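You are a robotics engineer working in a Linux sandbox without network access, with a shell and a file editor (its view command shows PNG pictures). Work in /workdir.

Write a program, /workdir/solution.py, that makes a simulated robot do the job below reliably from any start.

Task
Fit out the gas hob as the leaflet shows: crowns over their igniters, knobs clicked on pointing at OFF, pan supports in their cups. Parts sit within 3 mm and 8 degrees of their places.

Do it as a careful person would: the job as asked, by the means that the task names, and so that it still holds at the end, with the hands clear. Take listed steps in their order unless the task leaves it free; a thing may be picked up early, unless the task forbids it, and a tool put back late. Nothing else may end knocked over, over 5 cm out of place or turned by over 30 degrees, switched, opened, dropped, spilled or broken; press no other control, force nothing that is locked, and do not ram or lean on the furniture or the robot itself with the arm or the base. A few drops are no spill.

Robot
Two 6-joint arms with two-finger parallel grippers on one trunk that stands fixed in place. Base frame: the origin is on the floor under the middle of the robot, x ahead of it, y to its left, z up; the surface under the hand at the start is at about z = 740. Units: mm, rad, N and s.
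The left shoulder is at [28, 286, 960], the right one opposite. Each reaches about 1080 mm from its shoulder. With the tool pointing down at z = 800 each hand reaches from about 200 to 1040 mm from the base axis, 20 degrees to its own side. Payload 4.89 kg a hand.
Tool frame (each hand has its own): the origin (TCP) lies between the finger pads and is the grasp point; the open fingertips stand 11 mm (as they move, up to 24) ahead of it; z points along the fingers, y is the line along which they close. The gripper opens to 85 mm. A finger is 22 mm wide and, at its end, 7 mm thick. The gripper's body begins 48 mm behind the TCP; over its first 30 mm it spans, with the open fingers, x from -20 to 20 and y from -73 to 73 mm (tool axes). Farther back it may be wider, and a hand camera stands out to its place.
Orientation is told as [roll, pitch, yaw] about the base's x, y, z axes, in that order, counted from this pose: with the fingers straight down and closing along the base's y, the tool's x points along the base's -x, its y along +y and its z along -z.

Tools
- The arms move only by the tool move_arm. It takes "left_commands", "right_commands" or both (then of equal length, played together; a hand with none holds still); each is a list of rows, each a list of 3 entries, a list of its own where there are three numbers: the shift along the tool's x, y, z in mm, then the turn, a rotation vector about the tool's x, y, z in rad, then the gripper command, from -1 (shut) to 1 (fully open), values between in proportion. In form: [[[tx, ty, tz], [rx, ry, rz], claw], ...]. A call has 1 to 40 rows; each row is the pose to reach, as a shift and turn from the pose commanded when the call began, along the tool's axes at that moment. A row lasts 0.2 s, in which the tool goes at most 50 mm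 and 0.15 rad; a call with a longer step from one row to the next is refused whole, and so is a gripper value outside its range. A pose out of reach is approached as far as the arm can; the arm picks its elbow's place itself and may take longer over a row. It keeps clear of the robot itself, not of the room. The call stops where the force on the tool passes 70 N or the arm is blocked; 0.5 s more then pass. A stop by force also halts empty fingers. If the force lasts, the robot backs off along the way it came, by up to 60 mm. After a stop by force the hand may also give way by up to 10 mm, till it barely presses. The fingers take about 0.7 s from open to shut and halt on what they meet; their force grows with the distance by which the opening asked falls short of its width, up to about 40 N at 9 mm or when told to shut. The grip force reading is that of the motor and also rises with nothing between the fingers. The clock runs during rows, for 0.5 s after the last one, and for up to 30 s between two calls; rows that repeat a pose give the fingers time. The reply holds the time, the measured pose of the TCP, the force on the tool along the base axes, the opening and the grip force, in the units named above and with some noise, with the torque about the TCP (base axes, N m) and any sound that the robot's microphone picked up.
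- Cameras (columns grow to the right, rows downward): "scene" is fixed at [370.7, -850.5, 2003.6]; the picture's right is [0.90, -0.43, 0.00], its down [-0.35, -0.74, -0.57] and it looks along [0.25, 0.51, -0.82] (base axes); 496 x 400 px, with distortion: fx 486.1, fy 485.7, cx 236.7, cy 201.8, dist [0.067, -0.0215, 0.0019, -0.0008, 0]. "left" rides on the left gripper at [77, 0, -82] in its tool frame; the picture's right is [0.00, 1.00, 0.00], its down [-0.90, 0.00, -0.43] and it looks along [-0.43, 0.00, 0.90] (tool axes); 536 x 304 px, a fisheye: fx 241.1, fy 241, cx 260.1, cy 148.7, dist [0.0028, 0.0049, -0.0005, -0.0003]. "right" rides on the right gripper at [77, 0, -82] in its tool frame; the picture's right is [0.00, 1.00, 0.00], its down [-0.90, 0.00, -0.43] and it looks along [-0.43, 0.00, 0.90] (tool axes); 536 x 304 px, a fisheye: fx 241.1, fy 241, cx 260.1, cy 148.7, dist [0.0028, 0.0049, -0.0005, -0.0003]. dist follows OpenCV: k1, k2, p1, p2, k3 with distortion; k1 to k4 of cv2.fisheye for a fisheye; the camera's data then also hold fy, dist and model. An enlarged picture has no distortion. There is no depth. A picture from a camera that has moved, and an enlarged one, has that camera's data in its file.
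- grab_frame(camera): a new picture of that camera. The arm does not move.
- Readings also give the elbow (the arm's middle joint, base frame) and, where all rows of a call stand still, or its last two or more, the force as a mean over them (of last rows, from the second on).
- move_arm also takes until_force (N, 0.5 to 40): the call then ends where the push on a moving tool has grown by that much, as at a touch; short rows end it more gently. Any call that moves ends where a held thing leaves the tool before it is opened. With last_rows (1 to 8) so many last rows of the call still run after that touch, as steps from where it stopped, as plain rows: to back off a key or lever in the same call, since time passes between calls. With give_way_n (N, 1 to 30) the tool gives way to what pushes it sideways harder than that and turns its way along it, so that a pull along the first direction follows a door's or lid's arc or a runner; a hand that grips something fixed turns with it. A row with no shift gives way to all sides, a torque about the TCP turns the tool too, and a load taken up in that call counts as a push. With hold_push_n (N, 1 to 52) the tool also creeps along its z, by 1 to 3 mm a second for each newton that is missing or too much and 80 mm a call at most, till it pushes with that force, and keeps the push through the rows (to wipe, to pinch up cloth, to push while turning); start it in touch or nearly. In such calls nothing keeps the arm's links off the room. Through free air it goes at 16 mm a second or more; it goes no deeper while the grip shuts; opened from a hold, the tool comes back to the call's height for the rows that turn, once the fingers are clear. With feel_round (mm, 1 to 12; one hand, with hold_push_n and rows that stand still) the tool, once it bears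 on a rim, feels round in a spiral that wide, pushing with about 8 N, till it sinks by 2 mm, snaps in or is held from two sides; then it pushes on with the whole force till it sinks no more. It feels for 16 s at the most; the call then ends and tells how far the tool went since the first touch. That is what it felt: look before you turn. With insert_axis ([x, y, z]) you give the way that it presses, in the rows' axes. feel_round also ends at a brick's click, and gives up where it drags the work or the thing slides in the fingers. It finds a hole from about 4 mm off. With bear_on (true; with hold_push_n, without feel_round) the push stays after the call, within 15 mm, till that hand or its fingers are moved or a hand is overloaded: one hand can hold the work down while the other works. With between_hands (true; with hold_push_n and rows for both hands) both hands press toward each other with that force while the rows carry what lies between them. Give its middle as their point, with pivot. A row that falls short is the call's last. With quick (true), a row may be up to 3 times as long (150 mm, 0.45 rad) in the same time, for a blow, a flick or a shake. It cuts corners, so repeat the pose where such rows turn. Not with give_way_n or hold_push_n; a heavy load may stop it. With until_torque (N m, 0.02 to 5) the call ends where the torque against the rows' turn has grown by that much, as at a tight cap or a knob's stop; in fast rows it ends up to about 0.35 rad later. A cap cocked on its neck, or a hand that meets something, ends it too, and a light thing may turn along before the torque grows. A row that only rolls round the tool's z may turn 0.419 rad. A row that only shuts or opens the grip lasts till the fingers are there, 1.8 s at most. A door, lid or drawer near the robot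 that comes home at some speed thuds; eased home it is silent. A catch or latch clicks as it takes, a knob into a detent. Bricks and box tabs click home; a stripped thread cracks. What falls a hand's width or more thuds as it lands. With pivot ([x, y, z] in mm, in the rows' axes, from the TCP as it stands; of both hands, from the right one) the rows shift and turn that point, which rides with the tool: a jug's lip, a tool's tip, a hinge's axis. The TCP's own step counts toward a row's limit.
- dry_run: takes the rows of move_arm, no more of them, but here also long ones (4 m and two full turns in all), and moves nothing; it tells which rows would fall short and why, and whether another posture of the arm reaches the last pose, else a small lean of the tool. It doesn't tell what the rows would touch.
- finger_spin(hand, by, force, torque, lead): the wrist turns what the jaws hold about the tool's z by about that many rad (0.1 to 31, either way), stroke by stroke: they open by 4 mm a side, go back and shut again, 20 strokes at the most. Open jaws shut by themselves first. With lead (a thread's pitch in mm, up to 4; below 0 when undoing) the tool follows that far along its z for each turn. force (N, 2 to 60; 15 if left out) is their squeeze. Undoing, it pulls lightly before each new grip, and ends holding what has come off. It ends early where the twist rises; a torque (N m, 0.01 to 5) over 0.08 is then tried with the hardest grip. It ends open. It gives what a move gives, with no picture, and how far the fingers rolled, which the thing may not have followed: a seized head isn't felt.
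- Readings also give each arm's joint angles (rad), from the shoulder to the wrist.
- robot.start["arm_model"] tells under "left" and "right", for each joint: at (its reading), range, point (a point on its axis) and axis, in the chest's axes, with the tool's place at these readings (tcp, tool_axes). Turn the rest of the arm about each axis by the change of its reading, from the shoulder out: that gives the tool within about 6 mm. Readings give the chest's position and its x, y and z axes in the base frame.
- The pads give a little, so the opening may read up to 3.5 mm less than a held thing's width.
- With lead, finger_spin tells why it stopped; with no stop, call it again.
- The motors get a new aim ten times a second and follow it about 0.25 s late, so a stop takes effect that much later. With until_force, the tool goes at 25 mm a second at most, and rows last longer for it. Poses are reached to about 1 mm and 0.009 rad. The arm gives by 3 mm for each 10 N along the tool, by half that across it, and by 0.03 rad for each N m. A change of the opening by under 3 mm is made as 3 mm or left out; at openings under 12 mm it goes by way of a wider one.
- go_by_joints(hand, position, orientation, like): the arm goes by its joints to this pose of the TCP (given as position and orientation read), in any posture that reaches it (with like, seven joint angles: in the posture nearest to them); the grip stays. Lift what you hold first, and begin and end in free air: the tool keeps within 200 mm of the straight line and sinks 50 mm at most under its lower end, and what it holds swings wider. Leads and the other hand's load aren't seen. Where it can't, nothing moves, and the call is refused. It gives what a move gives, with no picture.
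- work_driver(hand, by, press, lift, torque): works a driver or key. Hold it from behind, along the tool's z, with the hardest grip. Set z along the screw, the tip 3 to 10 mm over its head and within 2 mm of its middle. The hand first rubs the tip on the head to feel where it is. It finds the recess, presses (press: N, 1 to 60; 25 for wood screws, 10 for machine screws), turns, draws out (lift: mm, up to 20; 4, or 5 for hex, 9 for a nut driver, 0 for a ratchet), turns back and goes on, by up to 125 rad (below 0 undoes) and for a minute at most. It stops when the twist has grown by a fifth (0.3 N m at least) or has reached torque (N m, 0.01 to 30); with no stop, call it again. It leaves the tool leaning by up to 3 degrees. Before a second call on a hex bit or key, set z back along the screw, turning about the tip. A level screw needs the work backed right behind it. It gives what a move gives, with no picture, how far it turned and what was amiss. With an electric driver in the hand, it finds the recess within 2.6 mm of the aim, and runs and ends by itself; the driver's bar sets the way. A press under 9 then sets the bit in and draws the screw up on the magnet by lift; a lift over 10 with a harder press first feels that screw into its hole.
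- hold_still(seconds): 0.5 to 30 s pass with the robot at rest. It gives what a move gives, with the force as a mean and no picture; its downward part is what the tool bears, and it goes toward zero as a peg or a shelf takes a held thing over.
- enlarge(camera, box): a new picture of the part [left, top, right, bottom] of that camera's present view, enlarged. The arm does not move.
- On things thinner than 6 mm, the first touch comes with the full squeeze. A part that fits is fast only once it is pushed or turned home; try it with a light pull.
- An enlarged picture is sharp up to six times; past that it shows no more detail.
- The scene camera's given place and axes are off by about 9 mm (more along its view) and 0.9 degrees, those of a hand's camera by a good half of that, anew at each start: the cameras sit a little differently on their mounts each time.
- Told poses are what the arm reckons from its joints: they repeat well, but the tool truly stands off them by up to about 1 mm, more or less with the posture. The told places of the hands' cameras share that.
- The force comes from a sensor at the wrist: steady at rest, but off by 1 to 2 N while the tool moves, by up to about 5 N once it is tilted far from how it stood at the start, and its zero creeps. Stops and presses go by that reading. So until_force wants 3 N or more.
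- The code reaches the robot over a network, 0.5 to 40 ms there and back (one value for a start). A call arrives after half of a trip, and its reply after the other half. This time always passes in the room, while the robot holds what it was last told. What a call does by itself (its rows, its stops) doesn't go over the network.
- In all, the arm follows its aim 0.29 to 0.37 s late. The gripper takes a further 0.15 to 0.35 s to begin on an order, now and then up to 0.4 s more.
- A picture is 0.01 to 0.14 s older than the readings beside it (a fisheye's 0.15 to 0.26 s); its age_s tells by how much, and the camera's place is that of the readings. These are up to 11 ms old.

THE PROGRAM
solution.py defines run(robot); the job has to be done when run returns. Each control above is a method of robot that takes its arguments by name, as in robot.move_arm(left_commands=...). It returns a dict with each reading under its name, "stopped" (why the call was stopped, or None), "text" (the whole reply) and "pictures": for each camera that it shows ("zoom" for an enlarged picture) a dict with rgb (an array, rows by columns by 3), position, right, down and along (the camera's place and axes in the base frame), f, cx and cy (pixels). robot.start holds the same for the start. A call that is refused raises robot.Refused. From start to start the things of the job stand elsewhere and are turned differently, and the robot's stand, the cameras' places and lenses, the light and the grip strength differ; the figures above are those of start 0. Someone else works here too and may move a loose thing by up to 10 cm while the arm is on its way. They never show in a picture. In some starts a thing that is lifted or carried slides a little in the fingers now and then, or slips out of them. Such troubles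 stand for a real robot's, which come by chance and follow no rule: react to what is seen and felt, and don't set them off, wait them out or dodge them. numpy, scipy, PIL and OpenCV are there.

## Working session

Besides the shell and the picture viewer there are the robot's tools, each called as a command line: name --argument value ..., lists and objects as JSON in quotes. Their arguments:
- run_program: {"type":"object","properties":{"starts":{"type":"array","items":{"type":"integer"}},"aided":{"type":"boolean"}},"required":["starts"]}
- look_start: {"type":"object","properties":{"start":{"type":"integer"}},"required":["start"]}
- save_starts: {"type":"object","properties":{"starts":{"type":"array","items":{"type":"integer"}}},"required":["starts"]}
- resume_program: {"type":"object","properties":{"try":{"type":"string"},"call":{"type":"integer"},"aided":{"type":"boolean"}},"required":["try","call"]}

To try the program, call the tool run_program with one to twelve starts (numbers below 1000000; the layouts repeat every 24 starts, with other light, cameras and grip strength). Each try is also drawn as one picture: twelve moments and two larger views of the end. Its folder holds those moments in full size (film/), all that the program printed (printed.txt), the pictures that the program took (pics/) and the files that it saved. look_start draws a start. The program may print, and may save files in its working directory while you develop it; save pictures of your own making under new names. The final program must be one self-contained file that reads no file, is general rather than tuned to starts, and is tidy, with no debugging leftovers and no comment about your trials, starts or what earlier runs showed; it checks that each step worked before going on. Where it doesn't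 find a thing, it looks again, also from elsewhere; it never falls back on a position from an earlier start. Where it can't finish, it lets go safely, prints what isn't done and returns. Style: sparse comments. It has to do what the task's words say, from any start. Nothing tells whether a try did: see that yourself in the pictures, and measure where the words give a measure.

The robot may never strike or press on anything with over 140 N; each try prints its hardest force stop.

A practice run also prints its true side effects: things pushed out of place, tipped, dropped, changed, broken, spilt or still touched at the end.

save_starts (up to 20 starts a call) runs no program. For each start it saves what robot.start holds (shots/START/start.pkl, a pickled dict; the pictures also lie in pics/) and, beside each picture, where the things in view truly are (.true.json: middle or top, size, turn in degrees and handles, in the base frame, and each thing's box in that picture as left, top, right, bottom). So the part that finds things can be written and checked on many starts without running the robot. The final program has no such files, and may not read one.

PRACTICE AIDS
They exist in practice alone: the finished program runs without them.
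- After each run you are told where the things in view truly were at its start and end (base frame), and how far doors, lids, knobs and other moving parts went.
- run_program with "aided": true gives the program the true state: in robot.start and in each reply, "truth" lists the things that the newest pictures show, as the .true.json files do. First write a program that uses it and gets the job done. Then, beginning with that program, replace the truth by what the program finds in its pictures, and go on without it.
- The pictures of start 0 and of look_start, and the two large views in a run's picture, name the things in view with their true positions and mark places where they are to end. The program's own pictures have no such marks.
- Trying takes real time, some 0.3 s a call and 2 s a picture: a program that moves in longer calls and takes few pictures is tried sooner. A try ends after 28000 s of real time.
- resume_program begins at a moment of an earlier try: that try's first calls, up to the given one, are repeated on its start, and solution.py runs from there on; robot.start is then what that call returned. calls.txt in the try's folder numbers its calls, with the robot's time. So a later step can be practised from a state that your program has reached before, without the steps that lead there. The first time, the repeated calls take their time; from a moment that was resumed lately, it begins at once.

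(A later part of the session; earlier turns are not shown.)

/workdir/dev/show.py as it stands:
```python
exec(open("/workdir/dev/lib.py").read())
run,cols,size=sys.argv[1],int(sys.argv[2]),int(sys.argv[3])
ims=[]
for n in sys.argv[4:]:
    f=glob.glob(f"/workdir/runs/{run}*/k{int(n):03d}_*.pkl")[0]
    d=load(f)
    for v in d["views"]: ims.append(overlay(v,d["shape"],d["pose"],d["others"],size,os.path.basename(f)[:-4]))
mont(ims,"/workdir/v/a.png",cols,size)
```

run_program --starts '[7,8,9,10,11,13,14,15,16,17,18,19]' --aided true

```text
start 7: the program ran to its end; ended at 1396 s after 919 calls; force stops 0; side effects: none; picture: runs/015_start7/film.png
truly, at the start (base frame, mm): small burner crown middle [740.0, -209.0, 750.0], turned 110.0 degrees; small burner cap middle [848.0, -204.0, 747.0], turned -154.0 degrees; medium burner crown middle [757.0, -300.0, 750.0], turned -6.0 degrees; medium burner cap middle [1053.0, -267.0, 747.0], turned 106.0 degrees; large burner crown middle [738.0, -396.0, 750.0], turned -75.0 degrees; large burner cap middle [1014.0, -499.0, 747.0], turned -166.0 degrees; knob bezel middle [924.0, -237.0, 744.0], turned 155.0 degrees; knob bezel middle [825.0, -371.0, 744.0], turned -177.0 degrees; knob bezel middle [888.0, -333.0, 744.0], turned -91.0 degrees; long pan support middle [642.0, 477.0, 763.0], turned -93.0 degrees; square pan support middle [546.0, -306.0, 763.0], turned 81.0 degrees; hob knob middle [935.0, 356.0, 754.0], turned 72.0 degrees; hob knob middle [902.0, 416.0, 754.0], turned -155.0 degrees; hob knob middle [764.0, 617.0, 754.0], turned 173.0 degrees
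truly, at the end (base frame, mm): small burner crown middle [670.0, 173.0, 793.0], turned -90.0 degrees; small burner cap middle [676.0, 173.0, 803.0], turned -84.0 degrees; medium burner crown middle [845.0, 173.0, 793.0], turned -91.0 degrees; medium burner cap middle [851.0, 173.0, 803.0], turned 136.0 degrees; large burner crown middle [785.0, -43.0, 793.0], turned -90.0 degrees; large burner cap middle [791.0, -42.0, 803.0], turned -128.0 degrees; knob bezel middle [540.0, -10.0, 786.0], turned 135.0 degrees; knob bezel middle [540.0, 140.0, 786.0], turned -137.0 degrees; knob bezel middle [540.0, 65.0, 786.0], turned -61.0 degrees; long pan support middle [676.0, 453.0, 763.0], turned -95.0 degrees; square pan support middle [792.0, -44.0, 805.0], turned 90.0 degrees; hob knob middle [540.0, -10.0, 808.0], turned -90.0 degrees; hob knob middle [540.0, 65.0, 808.0], turned -90.0 degrees; hob knob middle [540.0, 140.0, 808.0], turned -90.0 degrees
Not fitted: long support.

start 8: the program ran to its end; ended at 815 s after 410 calls; force stops 0; side effects: none; picture: runs/015_start8/film.png
truly, at the start (base frame, mm): small burner crown middle [712.0, -226.0, 750.0], turned -170.0 degrees; small burner cap middle [892.0, -289.0, 747.0], turned 131.0 degrees; medium burner crown middle [726.0, -318.0, 750.0], turned -130.0 degrees; medium burner cap middle [989.0, -282.0, 747.0], turned -103.0 degrees; large burner crown middle [724.0, -438.0, 750.0], turned 131.0 degrees; large burner cap middle [857.0, -410.0, 747.0], turned -79.0 degrees; knob bezel middle [804.0, -227.0, 744.0], turned 62.0 degrees; knob bezel middle [1062.0, -193.0, 744.0], turned -1.0 degrees; knob bezel middle [974.0, -389.0, 744.0], turned 83.0 degrees; long pan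 support middle [634.0, 454.0, 763.0], turned -88.0 degrees; square pan support middle [560.0, -405.0, 763.0], turned 175.0 degrees; hob knob middle [870.0, 361.0, 754.0], turned -68.0 degrees; hob knob middle [951.0, 443.0, 754.0], turned -90.0 degrees; hob knob middle [966.0, 542.0, 754.0], turned -103.0 degrees
truly, at the end (base frame, mm): small burner crown middle [669.0, 172.0, 793.0], turned -90.0 degrees; small burner cap middle [677.0, 173.0, 803.0], turned 91.0 degrees; medium burner crown middle [845.0, 173.0, 793.0], turned -90.0 degrees; medium burner cap middle [852.0, 172.0, 803.0], turned -73.0 degrees; large burner crown middle [785.0, -44.0, 793.0], turned -91.0 degrees; large burner cap middle [792.0, -43.0, 803.0], turned -10.0 degrees; knob bezel middle [540.0, 140.0, 786.0], turned 32.0 degrees; knob bezel middle [540.0, -10.0, 786.0], turned 139.0 degrees; knob bezel middle [540.0, 65.0, 786.0], turned 123.0 degrees; long pan support middle [765.0, 174.0, 805.0], turned -90.0 degrees; square pan support middle [792.0, -44.0, 805.0], turned 180.0 degrees; hob knob middle [540.0, 140.0, 808.0], turned -90.0 degrees; hob knob middle [540.0, 65.0, 808.0], turned -90.0 degrees; hob knob middle [540.0, -10.0, 808.0], turned -90.0 degrees
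The hob is fitted out.

start 9: the program ran to its end; ended at 950 s after 446 calls; force stops 0; side effects: none; picture: runs/015_start9/film.png
truly, at the start (base frame, mm): small burner crown middle [815.0, -296.0, 750.0], turned -107.0 degrees; small burner cap middle [1104.0, -389.0, 747.0], turned 109.0 degrees; medium burner crown middle [706.0, -361.0, 750.0], turned -114.0 degrees; medium burner cap middle [914.0, -270.0, 747.0], turned 180.0 degrees; large burner crown middle [848.0, -511.0, 750.0], turned -61.0 degrees; large burner cap middle [969.0, -545.0, 747.0], turned -113.0 degrees; knob bezel middle [903.0, -405.0, 744.0], turned 139.0 degrees; knob bezel middle [823.0, -379.0, 744.0], turned -113.0 degrees; knob bezel middle [661.0, -536.0, 744.0], turned 176.0 degrees; long pan support middle [666.0, 369.0, 763.0], turned -88.0 degrees; square pan support middle [556.0, -364.0, 763.0], turned -89.0 degrees; hob knob middle [882.0, 306.0, 754.0], turned 134.0 degrees; hob knob middle [939.0, 387.0, 754.0], turned 113.0 degrees; hob knob middle [975.0, 478.0, 754.0], turned 55.0 degrees
truly, at the end (base frame, mm): 
Not fitted: small cap, long support.

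start 10: the program ran to its end; ended at 801 s after 399 calls; force stops 0; side effects: none; picture: runs/015_start10/film.png
truly, at the start (base frame, mm): small burner crown middle [792.0, -340.0, 750.0], turned -67.0 degrees; small burner cap middle [549.0, -543.0, 747.0], turned -177.0 degrees; medium burner crown middle [748.0, -441.0, 750.0], turned -176.0 degrees; medium burner cap middle [963.0, -372.0, 747.0], turned -2.0 degrees; large burner crown middle [798.0, -563.0, 750.0], turned -50.0 degrees; large burner cap middle [968.0, -568.0, 747.0], turned -69.0 degrees; knob bezel middle [1078.0, -388.0, 744.0], turned 144.0 degrees; knob bezel middle [978.0, -474.0, 744.0], turned -41.0 degrees; knob bezel middle [870.0, -346.0, 744.0], turned 94.0 degrees; long pan support middle [640.0, 328.0, 763.0], turned -93.0 degrees; square pan support middle [595.0, -407.0, 763.0], turned -92.0 degrees; hob knob middle [888.0, 262.0, 754.0], turned -74.0 degrees; hob knob middle [1046.0, 300.0, 754.0], turned 90.0 degrees; hob knob middle [908.0, 416.0, 754.0], turned -110.0 degrees
truly, at the end (base frame, mm): small burner crown middle [670.0, 73.0, 793.0], turned -90.0 degrees; small burner cap middle [677.0, 72.0, 803.0], turned -148.0 degrees; medium burner crown middle [845.0, 73.0, 793.0], turned -91.0 degrees; medium burner cap middle [852.0, 73.0, 803.0], turned 28.0 degrees; large burner crown middle [784.0, -144.0, 793.0], turned -90.0 degrees; large burner cap middle [792.0, -144.0, 803.0], turned 1.0 degrees; knob bezel middle [540.0, -110.0, 786.0], turned -56.0 degrees; knob bezel middle [540.0, -35.0, 786.0], turned -1.0 degrees; knob bezel middle [540.0, 39.0, 786.0], turned 123.0 degrees; long pan support middle [764.0, 73.0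, 805.0], turned -90.0 degrees; square pan support middle [791.0, -143.0, 805.0], turned -90.0 degrees; hob knob middle [540.0, 40.0, 808.0], turned -90.0 degrees; hob knob middle [540.0, -110.0, 808.0], turned -90.0 degrees; hob knob middle [540.0, -35.0, 808.0], turned -90.0 degrees
The hob is fitted out.

start 11: the program ran to its end; ended at 789 s after 424 calls; force stops 0; side effects: none; picture: runs/015_start11/film.png
truly, at the start (base frame, mm): small burner crown middle [725.0, -238.0, 750.0], turned -76.0 degrees; small burner cap middle [818.0, -226.0, 747.0], turned -81.0 degrees; medium burner crown middle [729.0, -314.0, 750.0], turned -125.0 degrees; medium burner cap middle [831.0, -311.0, 747.0], turned -162.0 degrees; large burner crown middle [758.0, -434.0, 750.0], turned -124.0 degrees; large burner cap middle [1006.0, -328.0, 747.0], turned 123.0 degrees; knob bezel middle [885.0, -233.0, 744.0], turned -177.0 degrees; knob bezel middle [869.0, -485.0, 744.0], turned 64.0 degrees; knob bezel middle [626.0, -442.0, 744.0], turned 100.0 degrees; long pan support middle [647.0, 441.0, 763.0], turned -95.0 degrees; square pan support middle [572.0, -300.0, 763.0], turned -90.0 degrees; hob knob middle [999.0, 373.0, 754.0], turned -76.0 degrees; hob knob middle [1026.0, 468.0, 754.0], turned -97.0 degrees; hob knob middle [859.0, 609.0, 754.0], turned 81.0 degrees
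truly, at the end (base frame, mm): small burner crown middle [670.0, 173.0, 793.0], turned -90.0 degrees; small burner cap middle [677.0, 174.0, 803.0], turned -61.0 degrees; medium burner crown middle [844.0, 173.0, 793.0], turned -90.0 degrees; medium burner cap middle [852.0, 173.0, 803.0], turned -132.0 degrees; large burner crown middle [785.0, -43.0, 793.0], turned -89.0 degrees; large burner cap middle [793.0, -42.0, 803.0], turned -147.0 degrees; knob bezel middle [540.0, -11.0, 786.0], turned 163.0 degrees; knob bezel middle [540.0, 65.0, 786.0], turned 115.0 degrees; knob bezel middle [540.0, 140.0, 786.0], turned -160.0 degrees; long pan support middle [765.0, 173.0, 805.0], turned -90.0 degrees; square pan support middle [792.0, -43.0, 805.0], turned -90.0 degrees; hob knob middle [540.0, 65.0, 808.0], turned -90.0 degrees; hob knob middle [540.0, -10.0, 808.0], turned -90.0 degrees; hob knob middle [540.0, 140.0, 808.0], turned -89.0 degrees
The hob is fitted out.

start 13: the program ran to its end; ended at 902 s after 425 calls; force stops 0; side effects: none; picture: runs/015_start13/film.png
truly, at the start (base frame, mm): small burner crown middle [700.0, -296.0, 750.0], turned 37.0 degrees; small burner cap middle [720.0, -393.0, 747.0], turned 77.0 degrees; medium burner crown middle [804.0, -368.0, 750.0], turned -118.0 degrees; medium burner cap middle [917.0, -532.0, 747.0], turned -60.0 degrees; large burner crown middle [787.0, -549.0, 750.0], turned -59.0 degrees; large burner cap middle [1098.0, -221.0, 747.0], turned -87.0 degrees; knob bezel middle [951.0, -297.0, 744.0], turned 84.0 degrees; knob bezel middle [871.0, -278.0, 744.0], turned -36.0 degrees; knob bezel middle [1071.0, -340.0, 744.0], turned 65.0 degrees; long pan support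 middle [705.0, 413.0, 763.0], turned 96.0 degrees; square pan support middle [558.0, -366.0, 763.0], turned 178.0 degrees; hob knob middle [971.0, 281.0, 754.0], turned 51.0 degrees; hob knob middle [976.0, 390.0, 754.0], turned 68.0 degrees; hob knob middle [976.0, 481.0, 754.0], turned 179.0 degrees
truly, at the end (base frame, mm): small burner crown middle [670.0, 123.0, 793.0], turned -90.0 degrees; small burner cap middle [677.0, 122.0, 803.0], turned 57.0 degrees; medium burner crown middle [845.0, 122.0, 793.0], turned -90.0 degrees; medium burner cap middle [852.0, 122.0, 803.0], turned -10.0 degrees; large burner crown middle [785.0, -94.0, 793.0], turned -90.0 degrees; large burner cap middle [792.0, -94.0, 803.0], turned -67.0 degrees; knob bezel middle [540.0, 15.0, 786.0], turned 115.0 degrees; knob bezel middle [540.0, 90.0, 786.0], turned 53.0 degrees; knob bezel middle [540.0, -60.0, 786.0], turned -130.0 degrees; long pan support middle [765.0, 123.0, 805.0], turned 90.0 degrees; square pan support middle [792.0, -94.0, 805.0], turned -180.0 degrees; hob knob middle [540.0, 90.0, 808.0], turned -90.0 degrees; hob knob middle [540.0, -60.0, 808.0], turned -90.0 degrees; hob knob middle [540.0, 15.0, 808.0], turned -90.0 degrees
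The hob is fitted out.

start 14: the program ran to its end; ended at 833 s after 429 calls; force stops 0; side effects: none; picture: runs/015_start14/film.png
truly, at the start (base frame, mm): small burner crown middle [704.0, -322.0, 750.0], turned 28.0 degrees; small burner cap middle [803.0, -317.0, 747.0], turned 162.0 degrees; medium burner crown middle [719.0, -420.0, 750.0], turned -103.0 degrees; medium burner cap middle [822.0, -428.0, 747.0], turned -77.0 degrees; large burner crown middle [592.0, -605.0, 750.0], turned -49.0 degrees; large burner cap middle [814.0, -557.0, 747.0], turned 14.0 degrees; knob bezel middle [902.0, -401.0, 744.0], turned 161.0 degrees; knob bezel middle [991.0, -387.0, 744.0], turned 122.0 degrees; knob bezel middle [901.0, -482.0, 744.0], turned -125.0 degrees; long pan support middle [653.0, 357.0, 763.0], turned -93.0 degrees; square pan support middle [563.0, -433.0, 763.0], turned -88.0 degrees; hob knob middle [981.0, 306.0, 754.0], turned 152.0 degrees; hob knob middle [1003.0, 235.0, 754.0], turned 81.0 degrees; hob knob middle [923.0, 401.0, 754.0], turned -96.0 degrees
truly, at the end (base frame, mm): small burner crown middle [670.0, 73.0, 793.0], turned -90.0 degrees; small burner cap middle [676.0, 73.0, 803.0], turned -151.0 degrees; medium burner crown middle [845.0, 73.0, 793.0], turned -90.0 degrees; medium burner cap middle [853.0, 73.0, 803.0], turned 103.0 degrees; large burner crown middle [785.0, -143.0, 793.0], turned -90.0 degrees; large burner cap middle [793.0, -143.0, 803.0], turned -16.0 degrees; knob bezel middle [540.0, -35.0, 786.0], turned -158.0 degrees; knob bezel middle [540.0, -110.0, 786.0], turned 142.0 degrees; knob bezel middle [540.0, 40.0, 786.0], turned -86.0 degrees; long pan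 support middle [765.0, 73.0, 805.0], turned -90.0 degrees; square pan support middle [793.0, -144.0, 805.0], turned -90.0 degrees; hob knob middle [540.0, -35.0, 808.0], turned -90.0 degrees; hob knob middle [540.0, -110.0, 808.0], turned -90.0 degrees; hob knob middle [540.0, 40.0, 808.0], turned -90.0 degrees
The hob is fitted out.

start 15: the program ran to its end; ended at 889 s after 447 calls; force stops 0; side effects: none; picture: runs/015_start15/film.png
truly, at the start (base frame, mm): small burner crown middle [753.0, -335.0, 750.0], turned 163.0 degrees; small burner cap middle [955.0, -305.0, 747.0], turned 50.0 degrees; medium burner crown middle [797.0, -462.0, 750.0], turned -5.0 degrees; medium burner cap middle [928.0, -392.0, 747.0], turned -90.0 degrees; large burner crown middle [743.0, -586.0, 750.0], turned -123.0 degrees; large burner cap middle [853.0, -606.0, 747.0], turned -107.0 degrees; knob bezel middle [1107.0, -288.0, 744.0], turned 153.0 degrees; knob bezel middle [842.0, -308.0, 744.0], turned -129.0 degrees; knob bezel middle [1040.0, -549.0, 744.0], turned -129.0 degrees; long pan support middle [656.0, 374.0, 763.0], turned -91.0 degrees; square pan support middle [561.0, -441.0, 763.0], turned -87.0 degrees; hob knob middle [973.0, 279.0, 754.0], turned -107.0 degrees; hob knob middle [916.0, 404.0, 754.0], turned -123.0 degrees; hob knob middle [879.0, 488.0, 754.0], turned -53.0 degrees
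truly, at the end (base frame, mm): small burner crown middle [670.0, 73.0, 793.0], turned -90.0 degrees; small burner cap middle [955.0, -305.0, 747.0], turned 50.0 degrees; medium burner crown middle [845.0, 73.0, 793.0], turned -90.0 degrees; medium burner cap middle [852.0, 73.0, 803.0], turned -59.0 degrees; large burner crown middle [785.0, -142.0, 793.0], turned -90.0 degrees; large burner cap middle [792.0, -143.0, 803.0], turned -117.0 degrees; knob bezel middle [540.0, -110.0, 786.0], turned -47.0 degrees; knob bezel middle [540.0, 40.0, 786.0], turned -8.0 degrees; knob bezel middle [540.0, -35.0, 786.0], turned 71.0 degrees; long pan support middle [656.0, 374.0, 763.0], turned -91.0 degrees; square pan support middle [792.0, -143.0, 805.0], turned -90.0 degrees; hob knob middle [540.0, -110.0, 809.0], turned -90.0 degrees; hob knob middle [540.0, -35.0, 808.0], turned -90.0 degrees; hob knob middle [540.0, 40.0, 808.0], turned -90.0 degrees
Not fitted: small cap, long support.

start 16: the program ran to its end; ended at 1425 s after 772 calls; force stops 0; side effects: none; picture: runs/015_start16/film.png
truly, at the start (base frame, mm): small burner crown middle [839.0, -307.0, 750.0], turned -110.0 degrees; small burner cap middle [916.0, -361.0, 747.0], turned -94.0 degrees; medium burner crown middle [711.0, -426.0, 750.0], turned -155.0 degrees; medium burner cap middle [919.0, -449.0, 747.0], turned -58.0 degrees; large burner crown middle [755.0, -544.0, 750.0], turned 149.0 degrees; large burner cap middle [826.0, -397.0, 747.0], turned 96.0 degrees; knob bezel middle [1035.0, -362.0, 744.0], turned 87.0 degrees; knob bezel middle [1001.0, -520.0, 744.0], turned -168.0 degrees; knob bezel middle [851.0, -564.0, 744.0], turned -119.0 degrees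; long pan support middle [680.0, 371.0, 763.0], turned -88.0 degrees; square pan support middle [547.0, -412.0, 763.0], turned 90.0 degrees; hob knob middle [823.0, 237.0, 754.0], turned 66.0 degrees; hob knob middle [899.0, 342.0, 754.0], turned -63.0 degrees; hob knob middle [997.0, 386.0, 754.0], turned 3.0 degrees
truly, at the end (base frame, mm): small burner crown middle [670.0, 73.0, 793.0], turned -90.0 degrees; small burner cap middle [676.0, 73.0, 803.0], turned -54.0 degrees; medium burner crown middle [845.0, 73.0, 793.0], turned -91.0 degrees; medium burner cap middle [851.0, 73.0, 803.0], turned -9.0 degrees; large burner crown middle [784.0, -143.0, 793.0], turned -90.0 degrees; large burner cap middle [791.0, -144.0, 803.0], turned 145.0 degrees; knob bezel middle [540.0, -110.0, 786.0], turned -83.0 degrees; knob bezel middle [540.0, -35.0, 786.0], turned 32.0 degrees; knob bezel middle [540.0, 40.0, 786.0], turned -69.0 degrees; long pan support middle [765.0, 73.0, 805.0], turned -90.0 degrees; square pan support middle [792.0, -143.0, 805.0], turned 90.0 degrees; hob knob middle [540.0, 40.0, 808.0], turned -90.0 degrees; hob knob middle [540.0, -35.0, 808.0], turned -90.0 degrees; hob knob middle [540.0, -110.0, 808.0], turned -90.0 degrees
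The hob is fitted out.

start 17: the program ran to its end; ended at 981 s after 544 calls; force stops 0; side effects: none; picture: runs/015_start17/film.png
truly, at the start (base frame, mm): small burner crown middle [717.0, -345.0, 750.0], turned -74.0 degrees; small burner cap middle [601.0, -526.0, 747.0], turned -127.0 degrees; medium burner crown middle [733.0, -425.0, 750.0], turned -116.0 degrees; medium burner cap middle [851.0, -459.0, 747.0], turned -96.0 degrees; large burner crown middle [772.0, -606.0, 750.0], turned 60.0 degrees; large burner cap middle [876.0, -558.0, 747.0], turned 85.0 degrees; knob bezel middle [1045.0, -384.0, 744.0], turned -63.0 degrees; knob bezel middle [879.0, -385.0, 744.0], turned 164.0 degrees; knob bezel middle [1099.0, -495.0, 744.0], turned -102.0 degrees; long pan support middle [617.0, 403.0, 763.0], turned 155.0 degrees; square pan support middle [564.0, -385.0, 763.0], turned -89.0 degrees; hob knob middle [1035.0, 324.0, 754.0], turned -135.0 degrees; hob knob middle [956.0, 297.0, 754.0], turned -143.0 degrees; hob knob middle [816.0, 389.0, 754.0], turned 106.0 degrees
truly, at the end (base frame, mm): small burner crown middle [670.0, 73.0, 793.0], turned -90.0 degrees; small burner cap middle [677.0, 73.0, 803.0], turned -17.0 degrees; medium burner crown middle [844.0, 73.0, 793.0], turned -90.0 degrees; medium burner cap middle [852.0, 73.0, 803.0], turned -46.0 degrees; large burner crown middle [784.0, -143.0, 793.0], turned -90.0 degrees; large burner cap middle [792.0, -143.0, 803.0], turned 144.0 degrees; knob bezel middle [540.0, -35.0, 786.0], turned 137.0 degrees; knob bezel middle [540.0, 40.0, 786.0], turned -156.0 degrees; knob bezel middle [540.0, -110.0, 786.0], turned 68.0 degrees; long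 pan support middle [765.0, 73.0, 805.0], turned 90.0 degrees; square pan support middle [792.0, -143.0, 805.0], turned -90.0 degrees; hob knob middle [540.0, -110.0, 808.0], turned -90.0 degrees; hob knob middle [540.0, -35.0, 808.0], turned -90.0 degrees; hob knob middle [540.0, 40.0, 808.0], turned -90.0 degrees
The hob is fitted out.

start 18: the program ran to its end; ended at 711 s after 389 calls; force stops 0; side effects: none; picture: runs/015_start18/film.png
truly, at the start (base frame, mm): small burner crown middle [750.0, -375.0, 750.0], turned -144.0 degrees; small burner cap middle [850.0, -375.0, 747.0], turned 55.0 degrees; medium burner crown middle [750.0, -464.0, 750.0], turned -107.0 degrees; medium burner cap middle [966.0, -389.0, 747.0], turned 69.0 degrees; large burner crown middle [632.0, -645.0, 750.0], turned -82.0 degrees; large burner cap middle [822.0, -591.0, 747.0], turned -178.0 degrees; knob bezel middle [1044.0, -577.0, 744.0], turned -4.0 degrees; knob bezel middle [858.0, -459.0, 744.0], turned -42.0 degrees; knob bezel middle [975.0, -555.0, 744.0], turned -134.0 degrees; long pan support middle [653.0, 319.0, 763.0], turned -90.0 degrees; square pan support middle [557.0, -483.0, 763.0], turned -87.0 degrees; hob knob middle [877.0, 213.0, 754.0], turned -28.0 degrees; hob knob middle [958.0, 427.0, 754.0], turned -117.0 degrees; hob knob middle [767.0, 454.0, 754.0], turned 28.0 degrees
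truly, at the end (base frame, mm): small burner crown middle [670.0, 23.0, 793.0], turned -90.0 degrees; small burner cap middle [678.0, 22.0, 803.0], turned 155.0 degrees; medium burner crown middle [845.0, 22.0, 793.0], turned -90.0 degrees; medium burner cap middle [853.0, 22.0, 803.0], turned 119.0 degrees; large burner crown middle [785.0, -193.0, 793.0], turned -90.0 degrees; large burner cap middle [792.0, -193.0, 803.0], turned -128.0 degrees; knob bezel middle [540.0, -160.0, 786.0], turned 179.0 degrees; knob bezel middle [540.0, -10.0, 786.0], turned -2.0 degrees; knob bezel middle [540.0, -85.0, 786.0], turned -94.0 degrees; long pan support middle [765.0, 23.0, 805.0], turned -90.0 degrees; square pan support middle [793.0, -194.0, 805.0], turned -90.0 degrees; hob knob middle [540.0, -85.0, 808.0], turned -90.0 degrees; hob knob middle [540.0, -160.0, 808.0], turned -90.0 degrees; hob knob middle [540.0, -10.0, 808.0], turned -90.0 degrees
The hob is fitted out.

start 19: the program ran to its end; ended at 747 s after 386 calls; force stops 0; side effects: none; picture: runs/015_start19/film.png
truly, at the start (base frame, mm): small burner crown middle [759.0, -248.0, 750.0], turned 76.0 degrees; small burner cap middle [1057.0, -390.0, 747.0], turned 37.0 degrees; medium burner crown middle [753.0, -328.0, 750.0], turned 165.0 degrees; medium burner cap middle [882.0, -387.0, 747.0], turned -75.0 degrees; large burner crown middle [598.0, -511.0, 750.0], turned 103.0 degrees; large burner cap middle [848.0, -518.0, 747.0], turned 104.0 degrees; knob bezel middle [854.0, -309.0, 744.0], turned -164.0 degrees; knob bezel middle [999.0, -307.0, 744.0], turned 147.0 degrees; knob bezel middle [973.0, -458.0, 744.0], turned -132.0 degrees; long pan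 support middle [607.0, 460.0, 763.0], turned -1.0 degrees; square pan support middle [576.0, -348.0, 763.0], turned -2.0 degrees; hob knob middle [825.0, 320.0, 754.0], turned 95.0 degrees; hob knob middle [947.0, 386.0, 754.0], turned 153.0 degrees; hob knob middle [900.0, 564.0, 754.0], turned 164.0 degrees
truly, at the end (base frame, mm): small burner crown middle [759.0, -248.0, 750.0], turned 76.0 degrees; small burner cap middle [1057.0, -390.0, 747.0], turned 37.0 degrees; medium burner crown middle [845.0, 122.0, 793.0], turned -90.0 degrees; medium burner cap middle [852.0, 123.0, 803.0], turned -46.0 degrees; large burner crown middle [785.0, -94.0, 793.0], turned -90.0 degrees; large burner cap middle [792.0, -94.0, 803.0], turned 164.0 degrees; knob bezel middle [540.0, 90.0, 786.0], turned -133.0 degrees; knob bezel middle [540.0, -60.0, 786.0], turned -23.0 degrees; knob bezel middle [540.0, 15.0, 786.0], turned -91.0 degrees; long pan support middle [607.0, 460.0, 763.0], turned -1.0 degrees; square pan support middle [792.0, -94.0, 805.0], turned 0.0 degrees; hob knob middle [540.0, 90.0, 808.0], turned -90.0 degrees; hob knob middle [540.0, -60.0, 808.0], turned -90.0 degrees; hob knob middle [540.0, 15.0, 808.0], turned -90.0 degrees
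Not fitted: small crown, small cap, long support.
```

```bash
cd /workdir; sed -i 's/if l.startswith("down") and "knob" not in cur and n\[2\]>1.0: flag=1/if l.startswith("down") and "knob" not in cur and n[2]>1.8 and prev.startswith("down"): flag=1/; s/if flag: print("  ",last,cur,"|",l\[:150\])/prev=l\n        if flag: print("  ",last,cur,"|",l.replace("the arm was stopped on its way (stopped in row","(row").replace("; the commanded pose is now the measured one","")[:125])/; s/abs(n\[2\])>1.2/abs(n[2])>1.8/; s/max(map(abs,n\[:3\]))>1.6 or/max(map(abs,n[:3]))>1.9 or/; s/min(n\[11:\])<0.75/sorted(n[11:])[2]<0.75/; s/(abs(n\[2\]-n\[3\])>1.8 or "False" in l)/abs(n[2]-n[3])>2.2/' dev/summ.py; python3 dev/summ.py 015
```

```text
### 015_start10 picks 15 relays 1
   #027 medium crown right | held [-0.25 0.37 -0.37 | -0.0 0.0 -5.3] 0.538 52.6
   #028 medium crown right | sight medium crown [-0.04 0.11 -0.90 | -0.2 0.2 0.2] 0.489
### 015_start11 picks 17 relays 3
   #081 inspect square support left | sight square support [0.57 0.41 -3.14 | -0.3 -0.0 0.1] 0.872
### 015_start13 picks 17 relays 3
   #024 large crown right | held [-0.26 0.55 -3.67 | 0.3 -0.3 0.1] 0.639 62.9
### 015_start14 picks 17 relays 2
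   #027 medium crown right | TROUBLE (row 5 (right hand): the held thing left the tool) t 198.3 [ 731.2 -412.5  879.4] 38.9
   #034 small crown right | held [0.70 0.22 -4.45 | -0.0 -2.8 0.0] 0.669 39.6
### 015_start15 picks 23 relays 1
   #038 small cap right | TROUBLE a finger met something beside the small cap t 326.7 [ 953.  -303.5  792.9] 56.8
   #041 small cap right | TROUBLE a finger met something beside the small cap t 345.3 [ 955.2 -303.6  798.4] 56.8
   #044 small cap right | TROUBLE a finger met something beside the small cap t 360.8 [ 954.6 -304.3  798.5] 56.8
   #047 small cap right | TROUBLE a finger met something beside the small cap t 376.3 [ 955.2 -304.2  798.5] 56.8
   #050 small cap right | TROUBLE a finger met something beside the small cap t 391.6 [ 954.9 -304.7  798.4] 56.8
   #053 small cap right | TROUBLE a finger met something beside the small cap t 406.9 [ 955.  -304.2  798.2] 56.8
   #056 small cap right | TROUBLE a finger met something beside the small cap t 422.4 [ 955.2 -304.1  798.3] 57.3
   #059 small cap right | TROUBLE a finger met something beside the small cap t 437.9 [ 955.2 -304.4  798.3] 57.3
   #062 small cap right | TROUBLE a finger met something beside the small cap t 453.8 [ 955.6 -304.6  798.1] 57.3
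   #065 small cap right | TROUBLE a finger met something beside the small cap t 469.3 [ 954.7 -304.3  798.4] 57.3
   #066 left bezel right | touch False [-0.23  0.44 -5.62] expected -3.064
   #072 right bezel right | touch False [ 0.21 -0.03 -5.05] expected -2.577
   #084 right knob right | push [ 0.75 -0.74  0.15] [-3.2 14.3  5.1]  None
### 015_start16 picks 19 relays 1
   #127 long support left | down [-0.72 -0.38  2.74] [-1.  -0.4 -7.4] 0
   #128 long support left | down [-0.6  -0.56  2.32] [-0.5  0.  -7.6] 0
   #129 long support left | down [-0.45 -0.51  2.46] [-1.4  0.2 -7.7] 0
   #130 long support left | down [-0.11 -0.79  2.73] [-1.1 -0.7 -7.4] 0
   #130 long support left | TROUBLE the long support does not go into its place t 1032.7 [747.5  74.8 878.9] 6.0
   #133 long support left | down [-0.73 -0.29  2.84] [-0.9  0.3 -7.3] 0
   #134 long support left | down [-0.38 -0.63  2.45] [-1.  -0.6 -7.5] 0
   #135 long support left | down [-0.1  -0.23  2.95] [-0.8  0.1 -7.9] 0
   #136 long support left | down [-0.6  -0.15  2.55] [-0.9 -0.1 -7.4] 0
   #136 long support left | TROUBLE the long support does not go into its place t 1110.7 [747.2  74.1 879. ] 6.0
   #139 long support left | down [-0.68 -0.66  2.2 ] [-1.6 -0.2 -6.8] 0
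   #140 long support left | down [-0.58 -0.14  2.48] [-2.6 -1.7 -6. ] 0
   #141 long support left | down [ 0.15 -0.35  3.01] [-0.9  0.  -7.5] 0
   #142 long support left | down [ 0.04 -0.27  3.01] [-1.2  0.2 -7.9] 0
   #142 long support left | TROUBLE the long support does not go into its place t 1183.4 [748.   74.8 879.8] 6.0
   #145 long support left | down [-0.7  -0.37  2.37] [-1.4 -0.1 -7.5] 0
   #146 long support left | down [-0.61 -0.74  2.44] [-1.4  0.4 -7.5] 0
   #147 long support left | down [-0.42 -0.45  2.45] [-1.7  0.4 -7.4] 0
   #148 long support left | down [-0.54 -0.33  2.64] [-1.7  0.1 -7.6] 0
   #148 long support left | TROUBLE the long support does not go into its place t 1260.3 [748.3  74.7 878.8] 6.0
   #151 long support left | down [-0.16 -0.33  2.67] [-1.4 -0.4 -7.3] 0
   #152 long support left | down [-0.54 -0.59  2.58] [-1.1 -0.5 -6.6] 0
### 015_start17 picks 18 relays 1
   #058 right knob right | sight knob [6.38 7.85 0.08 | -0.0 0.0 0.1] 0.121
   #058 right knob right | TROUBLE the knob is not where it should be t 604.7 [641.9 -93.1 857.8] 23.6
   #068 long support left | down [-0.55 -0.6   2.14] [-1.4 -0.1 -8.8] 0
   #069 long support left | down [ 0.04 -0.37  2.69] [-0.8 -0.8 -8.2] 0
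   #070 long support left | down [-0.25 -0.53  2.37] [-1.  -0.8 -8.3] 0
   #071 long support left | down [-0.14 -0.38  3.15] [-0.8 -0.5 -8.4] 0
   #071 long support left | TROUBLE the long support does not go into its place t 761.7 [748.4  75.1 878.6] 6.0
   #074 long support left | down [-0.29  0.12  2.55] [-3.  -2.1 -8.3] 0
   #075 long support left | down [-0.45 -0.06  2.4 ] [-2.4 -1.4 -8. ] 0
   #076 long support left | down [-0.62 -0.51  2.6 ] [-1.2 -0.6 -8.1] 0
   #077 long support left | down [-0.3  -0.46  2.49] [-0.7 -0.6 -8.1] 0
   #077 long support left | TROUBLE the long support does not go into its place t 841.6 [749.   74.9 878.4] 6.0
### 015_start18 picks 14 relays 0
   #030 small crown right | target [-1.36 0.00 -0.07 | -0.0 -0.0 0.0] 0.806
   #048 right bezel right | down [-0.23  0.01  4.95] [-0.1  0.9  0.4] 0
### 015_start19 picks 13 relays 0
   #025 large crown right | sight large crown [0.47 -0.11 -0.05 | 0.1 0.3 0.1] 0.478
   #026 medium crown right | TROUBLE lifting was stopped (stopped in row 4 (right hand): the held thing left the tool) t 210.4 [ 750.6 -330.8  811. ] 40.9
   #031 medium crown right | TROUBLE the small crown can't be gripped where it lies t 252.2 [848.6 122.9 854.5] 64.8
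   #033 medium crown right | TROUBLE the small crown can't be gripped where it lies t 261.3 [ 800.7 -242.6  991.5] 85.0
   #035 medium crown right | TROUBLE the small crown can't be gripped where it lies t 267.2 [ 800.9 -242.7  991.4] 85.0
   #037 medium crown right | TROUBLE the small crown can't be gripped where it lies t 273.0 [ 800.9 -242.4  991.6] 85.0
   #039 medium crown right | TROUBLE the small crown can't be gripped where it lies t 278.8 [ 801.  -242.3  991.2] 85.0
   #041 medium crown right | TROUBLE the small crown can't be gripped where it lies t 284.5 [ 801.4 -242.4  991.6] 85.0
   #043 medium crown right | TROUBLE the small crown can't be gripped where it lies t 290.3 [ 801.3 -242.4  991.7] 85.0
   #045 medium crown right | TROUBLE the small crown can't be gripped where it lies t 296.1 [ 801.5 -242.5  992. ] 85.0
   #047 medium crown right | TROUBLE the small crown can't be gripped where it lies t 302.0 [ 800.9 -242.1  991.5] 85.0
   #049 medium crown right | TROUBLE the small crown can't be gripped where it lies t 307.8 [ 801.4 -241.8  992. ] 85.0
   #071 right knob left | sight knob [0.00 0.00 0.00 | -0.0 -0.0 -0.0] 0.0
   #071 right knob left | TROUBLE the knob is not where it should be t 589.2 [947.5 385.7 814.6] 23.4
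### 015_start7 picks 24 relays 0
   #032 large cap right | TROUBLE (row 15 (right hand): the held thing left the tool) t 299.5 [ 964.1 -322.9  860. ] 18.7  thud
   #057 middle knob left | target [1.46 0.40 0.08 | -0.0 0.0 -0.0] 0.0
   #066 long support left | down [-0.42 -0.24  3.74] [-0.1  0.3 -8.7] 0
   #067 long support left | down [-0.82 -0.01  3.08] [-0.3  0.4 -8.1] 0
   #068 long support left | down [-0.6  -0.05  2.91] [-0.4  0.1 -8.4] 0
   #069 long support left | down [-0.57  0.14  3.49] [ 0.1  0.8 -8.1] 0
   #069 long support left | TROUBLE the long support does not go into its place t 696.2 [749.3 172.1 879.2] 5.9
   #072 long support left | down [-1.12 -0.09  2.85] [ 0.3  0.7 -8. ] 0
   #073 long support left | down [-0.43 -0.43  3.28] [-0.3  0.8 -8.3] 0
   #074 long support left | down [-0.97  0.32  2.53] [-2.4  1.2 -6.5] 0
   #075 long support left | down [-0.72 -0.17  3.09] [ 0.2  0.7 -8.6] 0
   #075 long support left | TROUBLE the long support does not go into its place t 770.2 [748.9 172.1 878.8] 5.9
   #078 long support left | down [-0.53  0.43  3.09] [-0.4  0.1 -8.7] 0
   #079 long support left | down [-1.2   0.09  2.77] [ 0.3  0.6 -8.9] 0
   #080 long support left | down [-0.62  0.1   3.09] [-0.2  0.4 -8.8] 0
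   #081 long support left | down [-0.54  0.29  3.39] [-0.3  0.3 -8.5] 0
   #081 long support left | TROUBLE the long support does not go into its place t 839.9 [748.9 172.1 880.2] 5.9
   #084 long support left | down [-0.6   0.36  2.76] [ 0.7  0.3 -7.6] 0
   #085 long support left | down [-0.92  0.03  2.49] [ 0.  -0.1 -8. ] 0
   #087 long support left | held [1.43 0.06 -6.75 | 0.1 -1.9 -0.0] 0.836 5.9
   #088 long support left | down [-1.18  0.17  2.62] [-0.2  0.5 -8.5] 0
   #088 long support left | TROUBLE the long support does not go into its place t 908.2 [747.6 172.2 885.3] 5.9
   #090 long support left | TROUBLE (row 8 (left hand): the held thing left the tool) t 931.9 [671.  416.3 876.3] 0.0
   #094 long support left | down [-0.96 -0.03  3.13] [-0.1 -0.5 -8.6] 0
   #095 long support left | down [-0.73 -0.01  2.93] [-0.6  0.5 -8.3] 0
   #096 long support left | down [-0.23 -0.23  3.76] [-0.7  0.5 -9. ] 0
   #097 long support left | down [-1.25  0.15  2.67] [-0.5 -0.2 -8.6] 0
   #097 long support left | TROUBLE the long support does not go into its place t 1012.2 [748.7 171.8 878.3] 5.9
   #100 long support left | down [-0.89 -0.12  3.1 ] [ 0.   0.2 -9.5] 0
   #101 long support left | down [-0.74 -0.13  3.3 ] [ 0.3  0.5 -9.1] 0
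   #102 long support left | down [-0.33 -0.03  3.26] [-0.2  0.3 -8.5] 0
   #103 long support left | down [-0.64  0.22  3.41] [-0.1 -0.2 -9. ] 0
   #103 long support left | TROUBLE the long support does not go into its place t 1086.5 [749.5 172.6 878.9] 5.9
   #104 long support left | held [2.79 -0.05 -4.97 | -0.1 -4.0 -0.0] 0.808 5.9
   #106 long support left | held [3.48 -0.12 -3.61 | 0.1 -2.4 -0.0] 0.836 5.9
   #106 long support left | down [-0.33  0.14  3.39] [-0.6  0.5 -8.1] 0
   #107 long support left | down [-1.16 -0.16  2.9 ] [ 0.2  0.7 -8.8] 0
   #108 long support left | down [-0.88  0.15  2.95] [-0.3  0.4 -8.4] 0
   #109 long support left | down [-0.37  0.13  3.37] [-0.8  0.1 -8.3] 0
   #109 long support left | TROUBLE the long support does not go into its place t 1160.6 [747.8 172.1 883.2] 5.9
   #112 long support left | down [-0.62  0.14  2.87] [-0.6  0.2 -7.9] 0
   #113 long support left | down [-0.77  0.2   3.08] [-1.2 -0.4 -8.2] 0
   #114 long support left | down [-0.68 -0.05  3.23] [ 0.   0.8 -8.5] 0
   #115 long support left | down [-0.72  0.14  3.23] [ 0.  -0.1 -8.6] 0
   #115 long support left | TROUBLE the long support does not go into its place t 1231.6 [749.3 171.7 879.9] 5.9
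   #118 long support left | down [-0.34  0.05  4.46] [-0.6  0.  -9.2] 0
   #119 long support left | down [-0.72 -0.05  3.11] [-0.4  0.9 -8.2] 0
   #120 long support left | down [-0.22 -0.13  3.63] [-0.4  0.5 -8.8] 0
   #121 long support left | down [-0.32 -0.17  3.43] [-0.8  0.6 -8.2] 0
   #121 long support left | TROUBLE the long support does not go into its place t 1303.9 [749.9 172.2 879.4] 5.9
### 015_start8 picks 17 relays 3
   #026 medium crown right | sight medium crown [-0.10 -0.01 -0.02 | -0.0 -0.0 0.0] 0.038
   #026 medium crown right | TROUBLE the medium crown is not where it should be t 196.2 [ 734.  -324.8  810.2] 64.0
   #035 small crown right | target [-1.39 0.13 0.26 | 0.0 -0.0 0.0] 0.673
   #082 inspect square support left | sight square support [1.70 -0.18 -3.21 | -0.2 0.2 0.1] 0.846
### 015_start9 picks 14 relays 1
   #038 small cap right | TROUBLE (row 5 (right hand): the held thing left the tool) t 330.3 [1087.5 -373.   862.6] 0.0
   #074 small cap right | TROUBLE no small cap was found t 529.3 [684.9 560.6 996.5] 85.2
   #093 right knob right | push [0.03 0.96 0.5 ] [-11.  -12.5   7.6]  None
```

View /workdir/runs/015_start9/film.png

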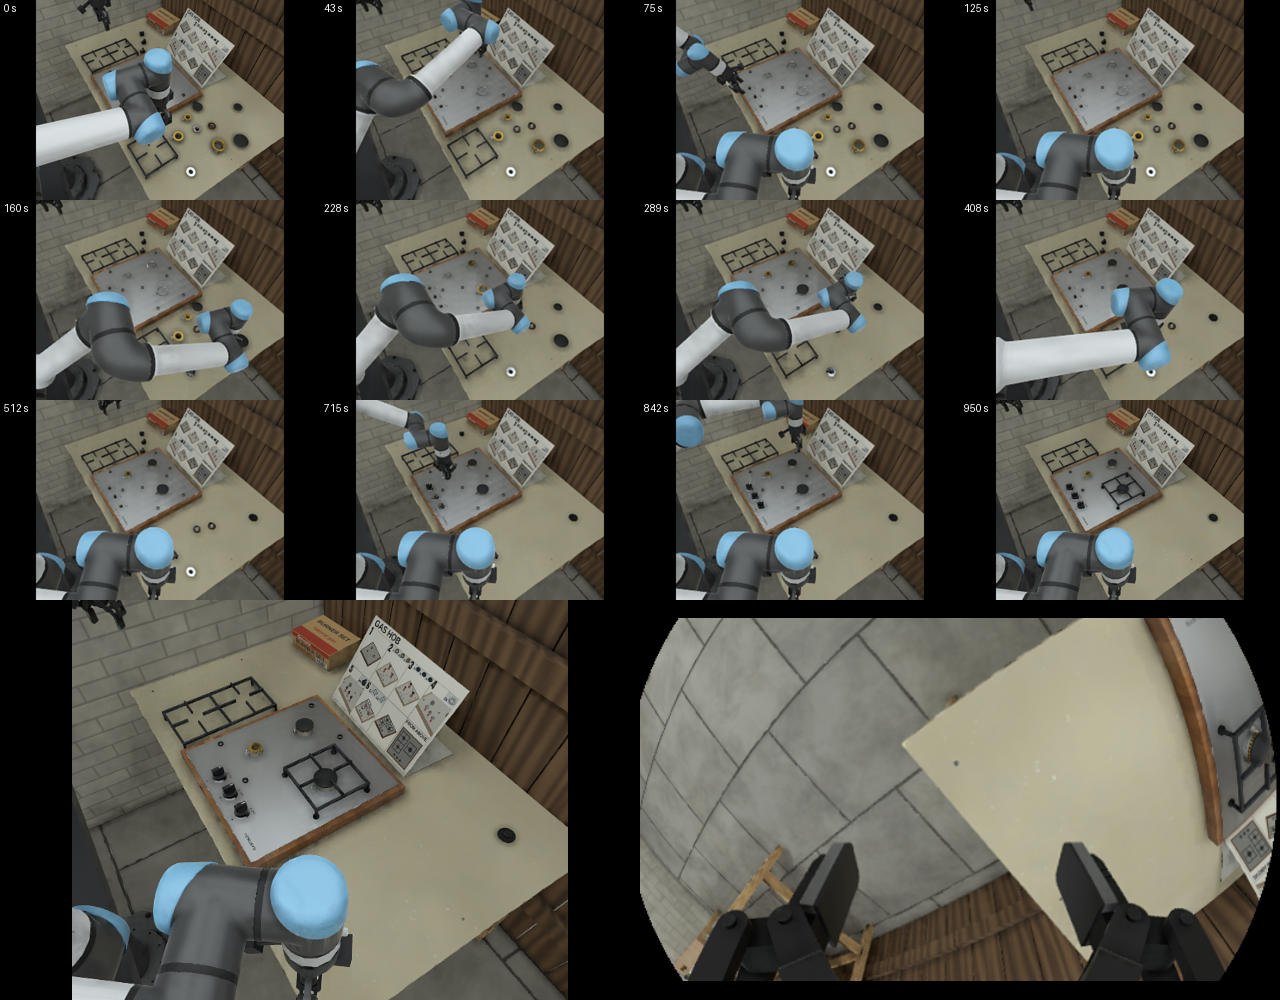

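```bash
cd /workdir; grep -v '^   #' runs/015_start9/log.txt | grep -A14 "== small cap" | cut -c1-150; for s in 9 15; do grep -v '^   #' runs/015_start$s/log.txt | grep -A16 "== right knob right True" | cut -c1-150 | grep -v inspect | head -12; done
```

```text
== small cap right True [1105.11 -390.3 ] [0.67 0.35 2.73] [-0.3   0.69  1.11] t 314.6
sight small cap [-0.66 1.40 -0.41 | -0.0 0.0 0.0] 1.0
shut 46.0 46.0 44.1 [-1.   0.3  0.1] [-0.12 -0.   -0.11]
TROUBLE the arm was stopped on its way (stopped in row 5 (right hand): the held thing left the tool; the commanded pose is now the measured one) t 330
spot 1122 -480 0.94 small cap 0.632 [1123.39 -478.73  740.88] 0
spot 1127 -478 0.926 small cap 0.437 [1126.51 -479.31  740.88] 0
spot 1127 -479 0.914 small cap 0.507 [1125.8  -478.8   740.88] 0
spot 1128 -481 0.926 small cap 0.382 [1126.02 -480.35  740.88] 0
spot 466 -247 0.373 knob 0.114 [ 460.15 -244.01  740.88] -92
spot 943 221 0.398 knob 0.084 [936.79 220.68 782.62] 120
spot 1053 214 0.37 medium cap 0.151 [1060.22  211.5   740.22] 0
spot 941 220 0.408 medium cap 0.13 [945.83 223.68 782.62] 0
spot 410 276 0.477 medium cap 0.304 [410.34 275.04 740.22] 0
spot 427 319 0.389 small cap 0.134 [421.52 311.95 740.22] 0
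TROUBLE no small cap was found t 529.3 [684.9 560.6 996.5] 85.2 
== right knob right True [640.05 -45.39] [0.   0.   0.38] [0.   0.   0.42] t 652.3
sight knob [-0.29 -0.96 0.21 | -0.0 0.0 0.1] 0.959
shut 12.0 12 44.9 [ 0.5 -0.1  0.2] [-0.26  0.64 -0.19]
held [-0.22 0.52 -0.31 | 0.1 0.4 -0.0] 0.996 12.0
target [0.56 -0.03 0.05 | -0.0 0.0 0.0] 0.0
trim [-0.07 -0.04 16.  ] [ 0.5 -0.4  0.2]
down [-0.17  0.16  0.5 ] [ 0.8 -0.3  0.9]
push [0.03 0.96 0.5 ] [-11.  -12.5   7.6]  None
sight knob [0.67 0.47 1.56 | -0.1 0.0 -0.2] 0.989
seated? [0.67 0.47 1.56 | -0.1 0.0 -0.2]
sight medium cap [0.20 1.20 -0.87 | 0.0 -0.2 0.0] 0.962
seated? [1.07 0.09 -0.21 | 0.0 -0.2 -0.2]
== right knob right True [641.04 -96.12] [0.   0.   0.83] [0.   0.   0.33] t 602.6
sight knob [-1.78 0.45 0.82 | 0.0 0.0 0.2] 0.969
shut 12.0 12 42.9 [-0.6  0.   0.4] [-0.82 -0.75  0.14]
held [0.04 -1.18 -0.03 | -0.1 0.7 -0.0] 0.939 12.0
target [0.01 -0.12 0.00 | 0.0 0.0 0.0] 0.0
trim [-0.05  0.26 15.75] [-1.2 -0.2 -0.3]
down [ 0.05 -0.14  8.35] [-0.5 -1.4 -0.6]
push [ 0.75 -0.74  0.15] [-3.2 14.3  5.1]  None
sight knob [0.26 -0.67 1.00 | -0.0 0.3 0.3] 0.941
seated? [0.26 -0.67 1.00 | -0.0 0.3 0.3]
sight medium cap [0.72 -2.12 -2.19 | 0.3 0.2 -0.0] 0.986
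seated? [0.48 -0.66 -0.65 | 0.3 0.2 -0.1]
```

```bash
cd /workdir; grep -B1 "^spot 1122" runs/015_start9/log.txt | head -1; grep -v '^   #' runs/015_start7/log.txt | grep -A12 -m1 "== long support" | cut -c1-150; grep -v '^   #' runs/015_start16/log.txt | tac | grep -B14 -m1 "== long support" | tac | cut -c1-120;  grep -v '^   #' runs/015_start8/log.txt | grep -A8 -m1 "== long support" | cut -c1-120; n=$(grep -B1 "^spot 1122" runs/015_start9/log.txt | head -1 | sed 's/.*#0*//; s/ .*//'); python3 dev/show.py 015_start9 1 400 $n; cp v/a.png v/b.png; python3 dev/show.py 015_start7 2 600 66; python3 -c "
import cv2,numpy as np
a=cv2.imread('/workdir/v/a.png');b=cv2.imread('/workdir/v/b.png')
o=np.zeros((a.shape[0],a.shape[1]+400,3),np.uint8);o[:,:a.shape[1]]=a;o[:b.shape[0],a.shape[1]:]=b;cv2.imwrite('/workdir/v/a.png',o)"
```

```text
   #040 spot
== long support left True [643.77 476.4 ] [ 0.   0.  -0.4] [0.   0.   0.16] t 628.2
sight long support [0.55 -0.68 1.22 | 0.0 0.0 0.0] 0.965
shut 5.9 6 46.3 [ 0.   0.9 -0.1] [ 0.19  0.05 -0.04]
held [1.62 -0.27 0.78 | 0.0 0.2 0.0] 0.861 5.9
target [0.20 0.21 -0.09 | 0.0 0.0 0.0] 0.533
trim [0.28 0.26 9.04] [ 0.5  0.6 -9.1]
down [-0.42 -0.14  3.94] [-0.7  0.  -8.6] 0
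down [-0.42 -0.24  3.74] [-0.1  0.3 -8.7] 0
held [-0.09 0.03 0.10 | 0.0 0.1 0.1] 0.846 5.9
target [-0.15 -0.23 0.04 | -0.0 -0.0 -0.0] 0.668
trim [-0.02 -0.71  8.78] [ 0.3  0.5 -9. ]
down [-0.62 -0.11  3.38] [-0.5  0.  -8.3] 0
down [-0.82 -0.01  3.08] [-0.3  0.4 -8.1] 0
== long support left True [683.02 375.22] [-0.  -0.  -0.1] [0.   0.   0.29] t 1273.0
sight long support [2.04 1.69 0.07 | 0.0 -0.0 0.3] 0.958
shut 6.0 6 38.2 [-0.9 -0.8  1.1] [-0.25 -0.18  0.07]
held [-1.17 -0.49 0.83 | -0.0 -0.1 -0.0] 0.86 6.0
target [-0.09 -0.36 -0.01 | 0.0 0.0 -0.0] 0.713
trim [ 0.44 -0.13  9.47] [-0.8  0.6 -8.3]
down [-0.06 -0.33  2.67] [-1.3  0.  -7.3] 0
down [-0.16 -0.33  2.67] [-1.4 -0.4 -7.3] 0
held [-0.05 0.06 -0.03 | 0.1 0.1 0.0] 0.859 6.0
target [-0.17 -0.34 -0.03 | 0.0 0.0 -0.0] 0.667
trim [0.06 0.11 9.08] [-0.8  0.4 -7.9]
down [-0.34 -0.59  2.88] [-0.8 -0.4 -7.2] 0
down [-0.54 -0.59  2.58] [-1.1 -0.5 -6.6] 0
held [-0.02 0.02 -0.03 | 0.0 0.0 -0.0] 0.857 6.0
target [-0.21 -0.34 -0.03 | 0.0 0.0 -0.0] 0.714
== long support left True [633.8  455.16] [ 0.   -0.   -0.26] [0.   0.   0.16] t 697.9
sight long support [-0.17 0.36 0.47 | -0.0 -0.0 0.0] 0.94
shut 6.1 6 42.4 [-1.1 -1.3  0.3] [ 0.13 -0.26 -0.39]
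held [0.03 -0.07 0.76 | -0.1 -0.1 -0.0] 0.914 6.1
target [-0.21 0.68 -0.16 | 0.0 0.0 -0.0] 0.701
trim [-0.17 -0.28  8.97] [-0.2  0.5 -8.3]
down [-0.27 -0.48 -0.13] [-0.1  1.2 -7.3] 0
sight long support [0.01 0.80 -0.84 | -0.0 -0.2 -0.0] 0.89
seated? [0.01 0.80 -0.84 | -0.0 -0.2 -0.0]
```

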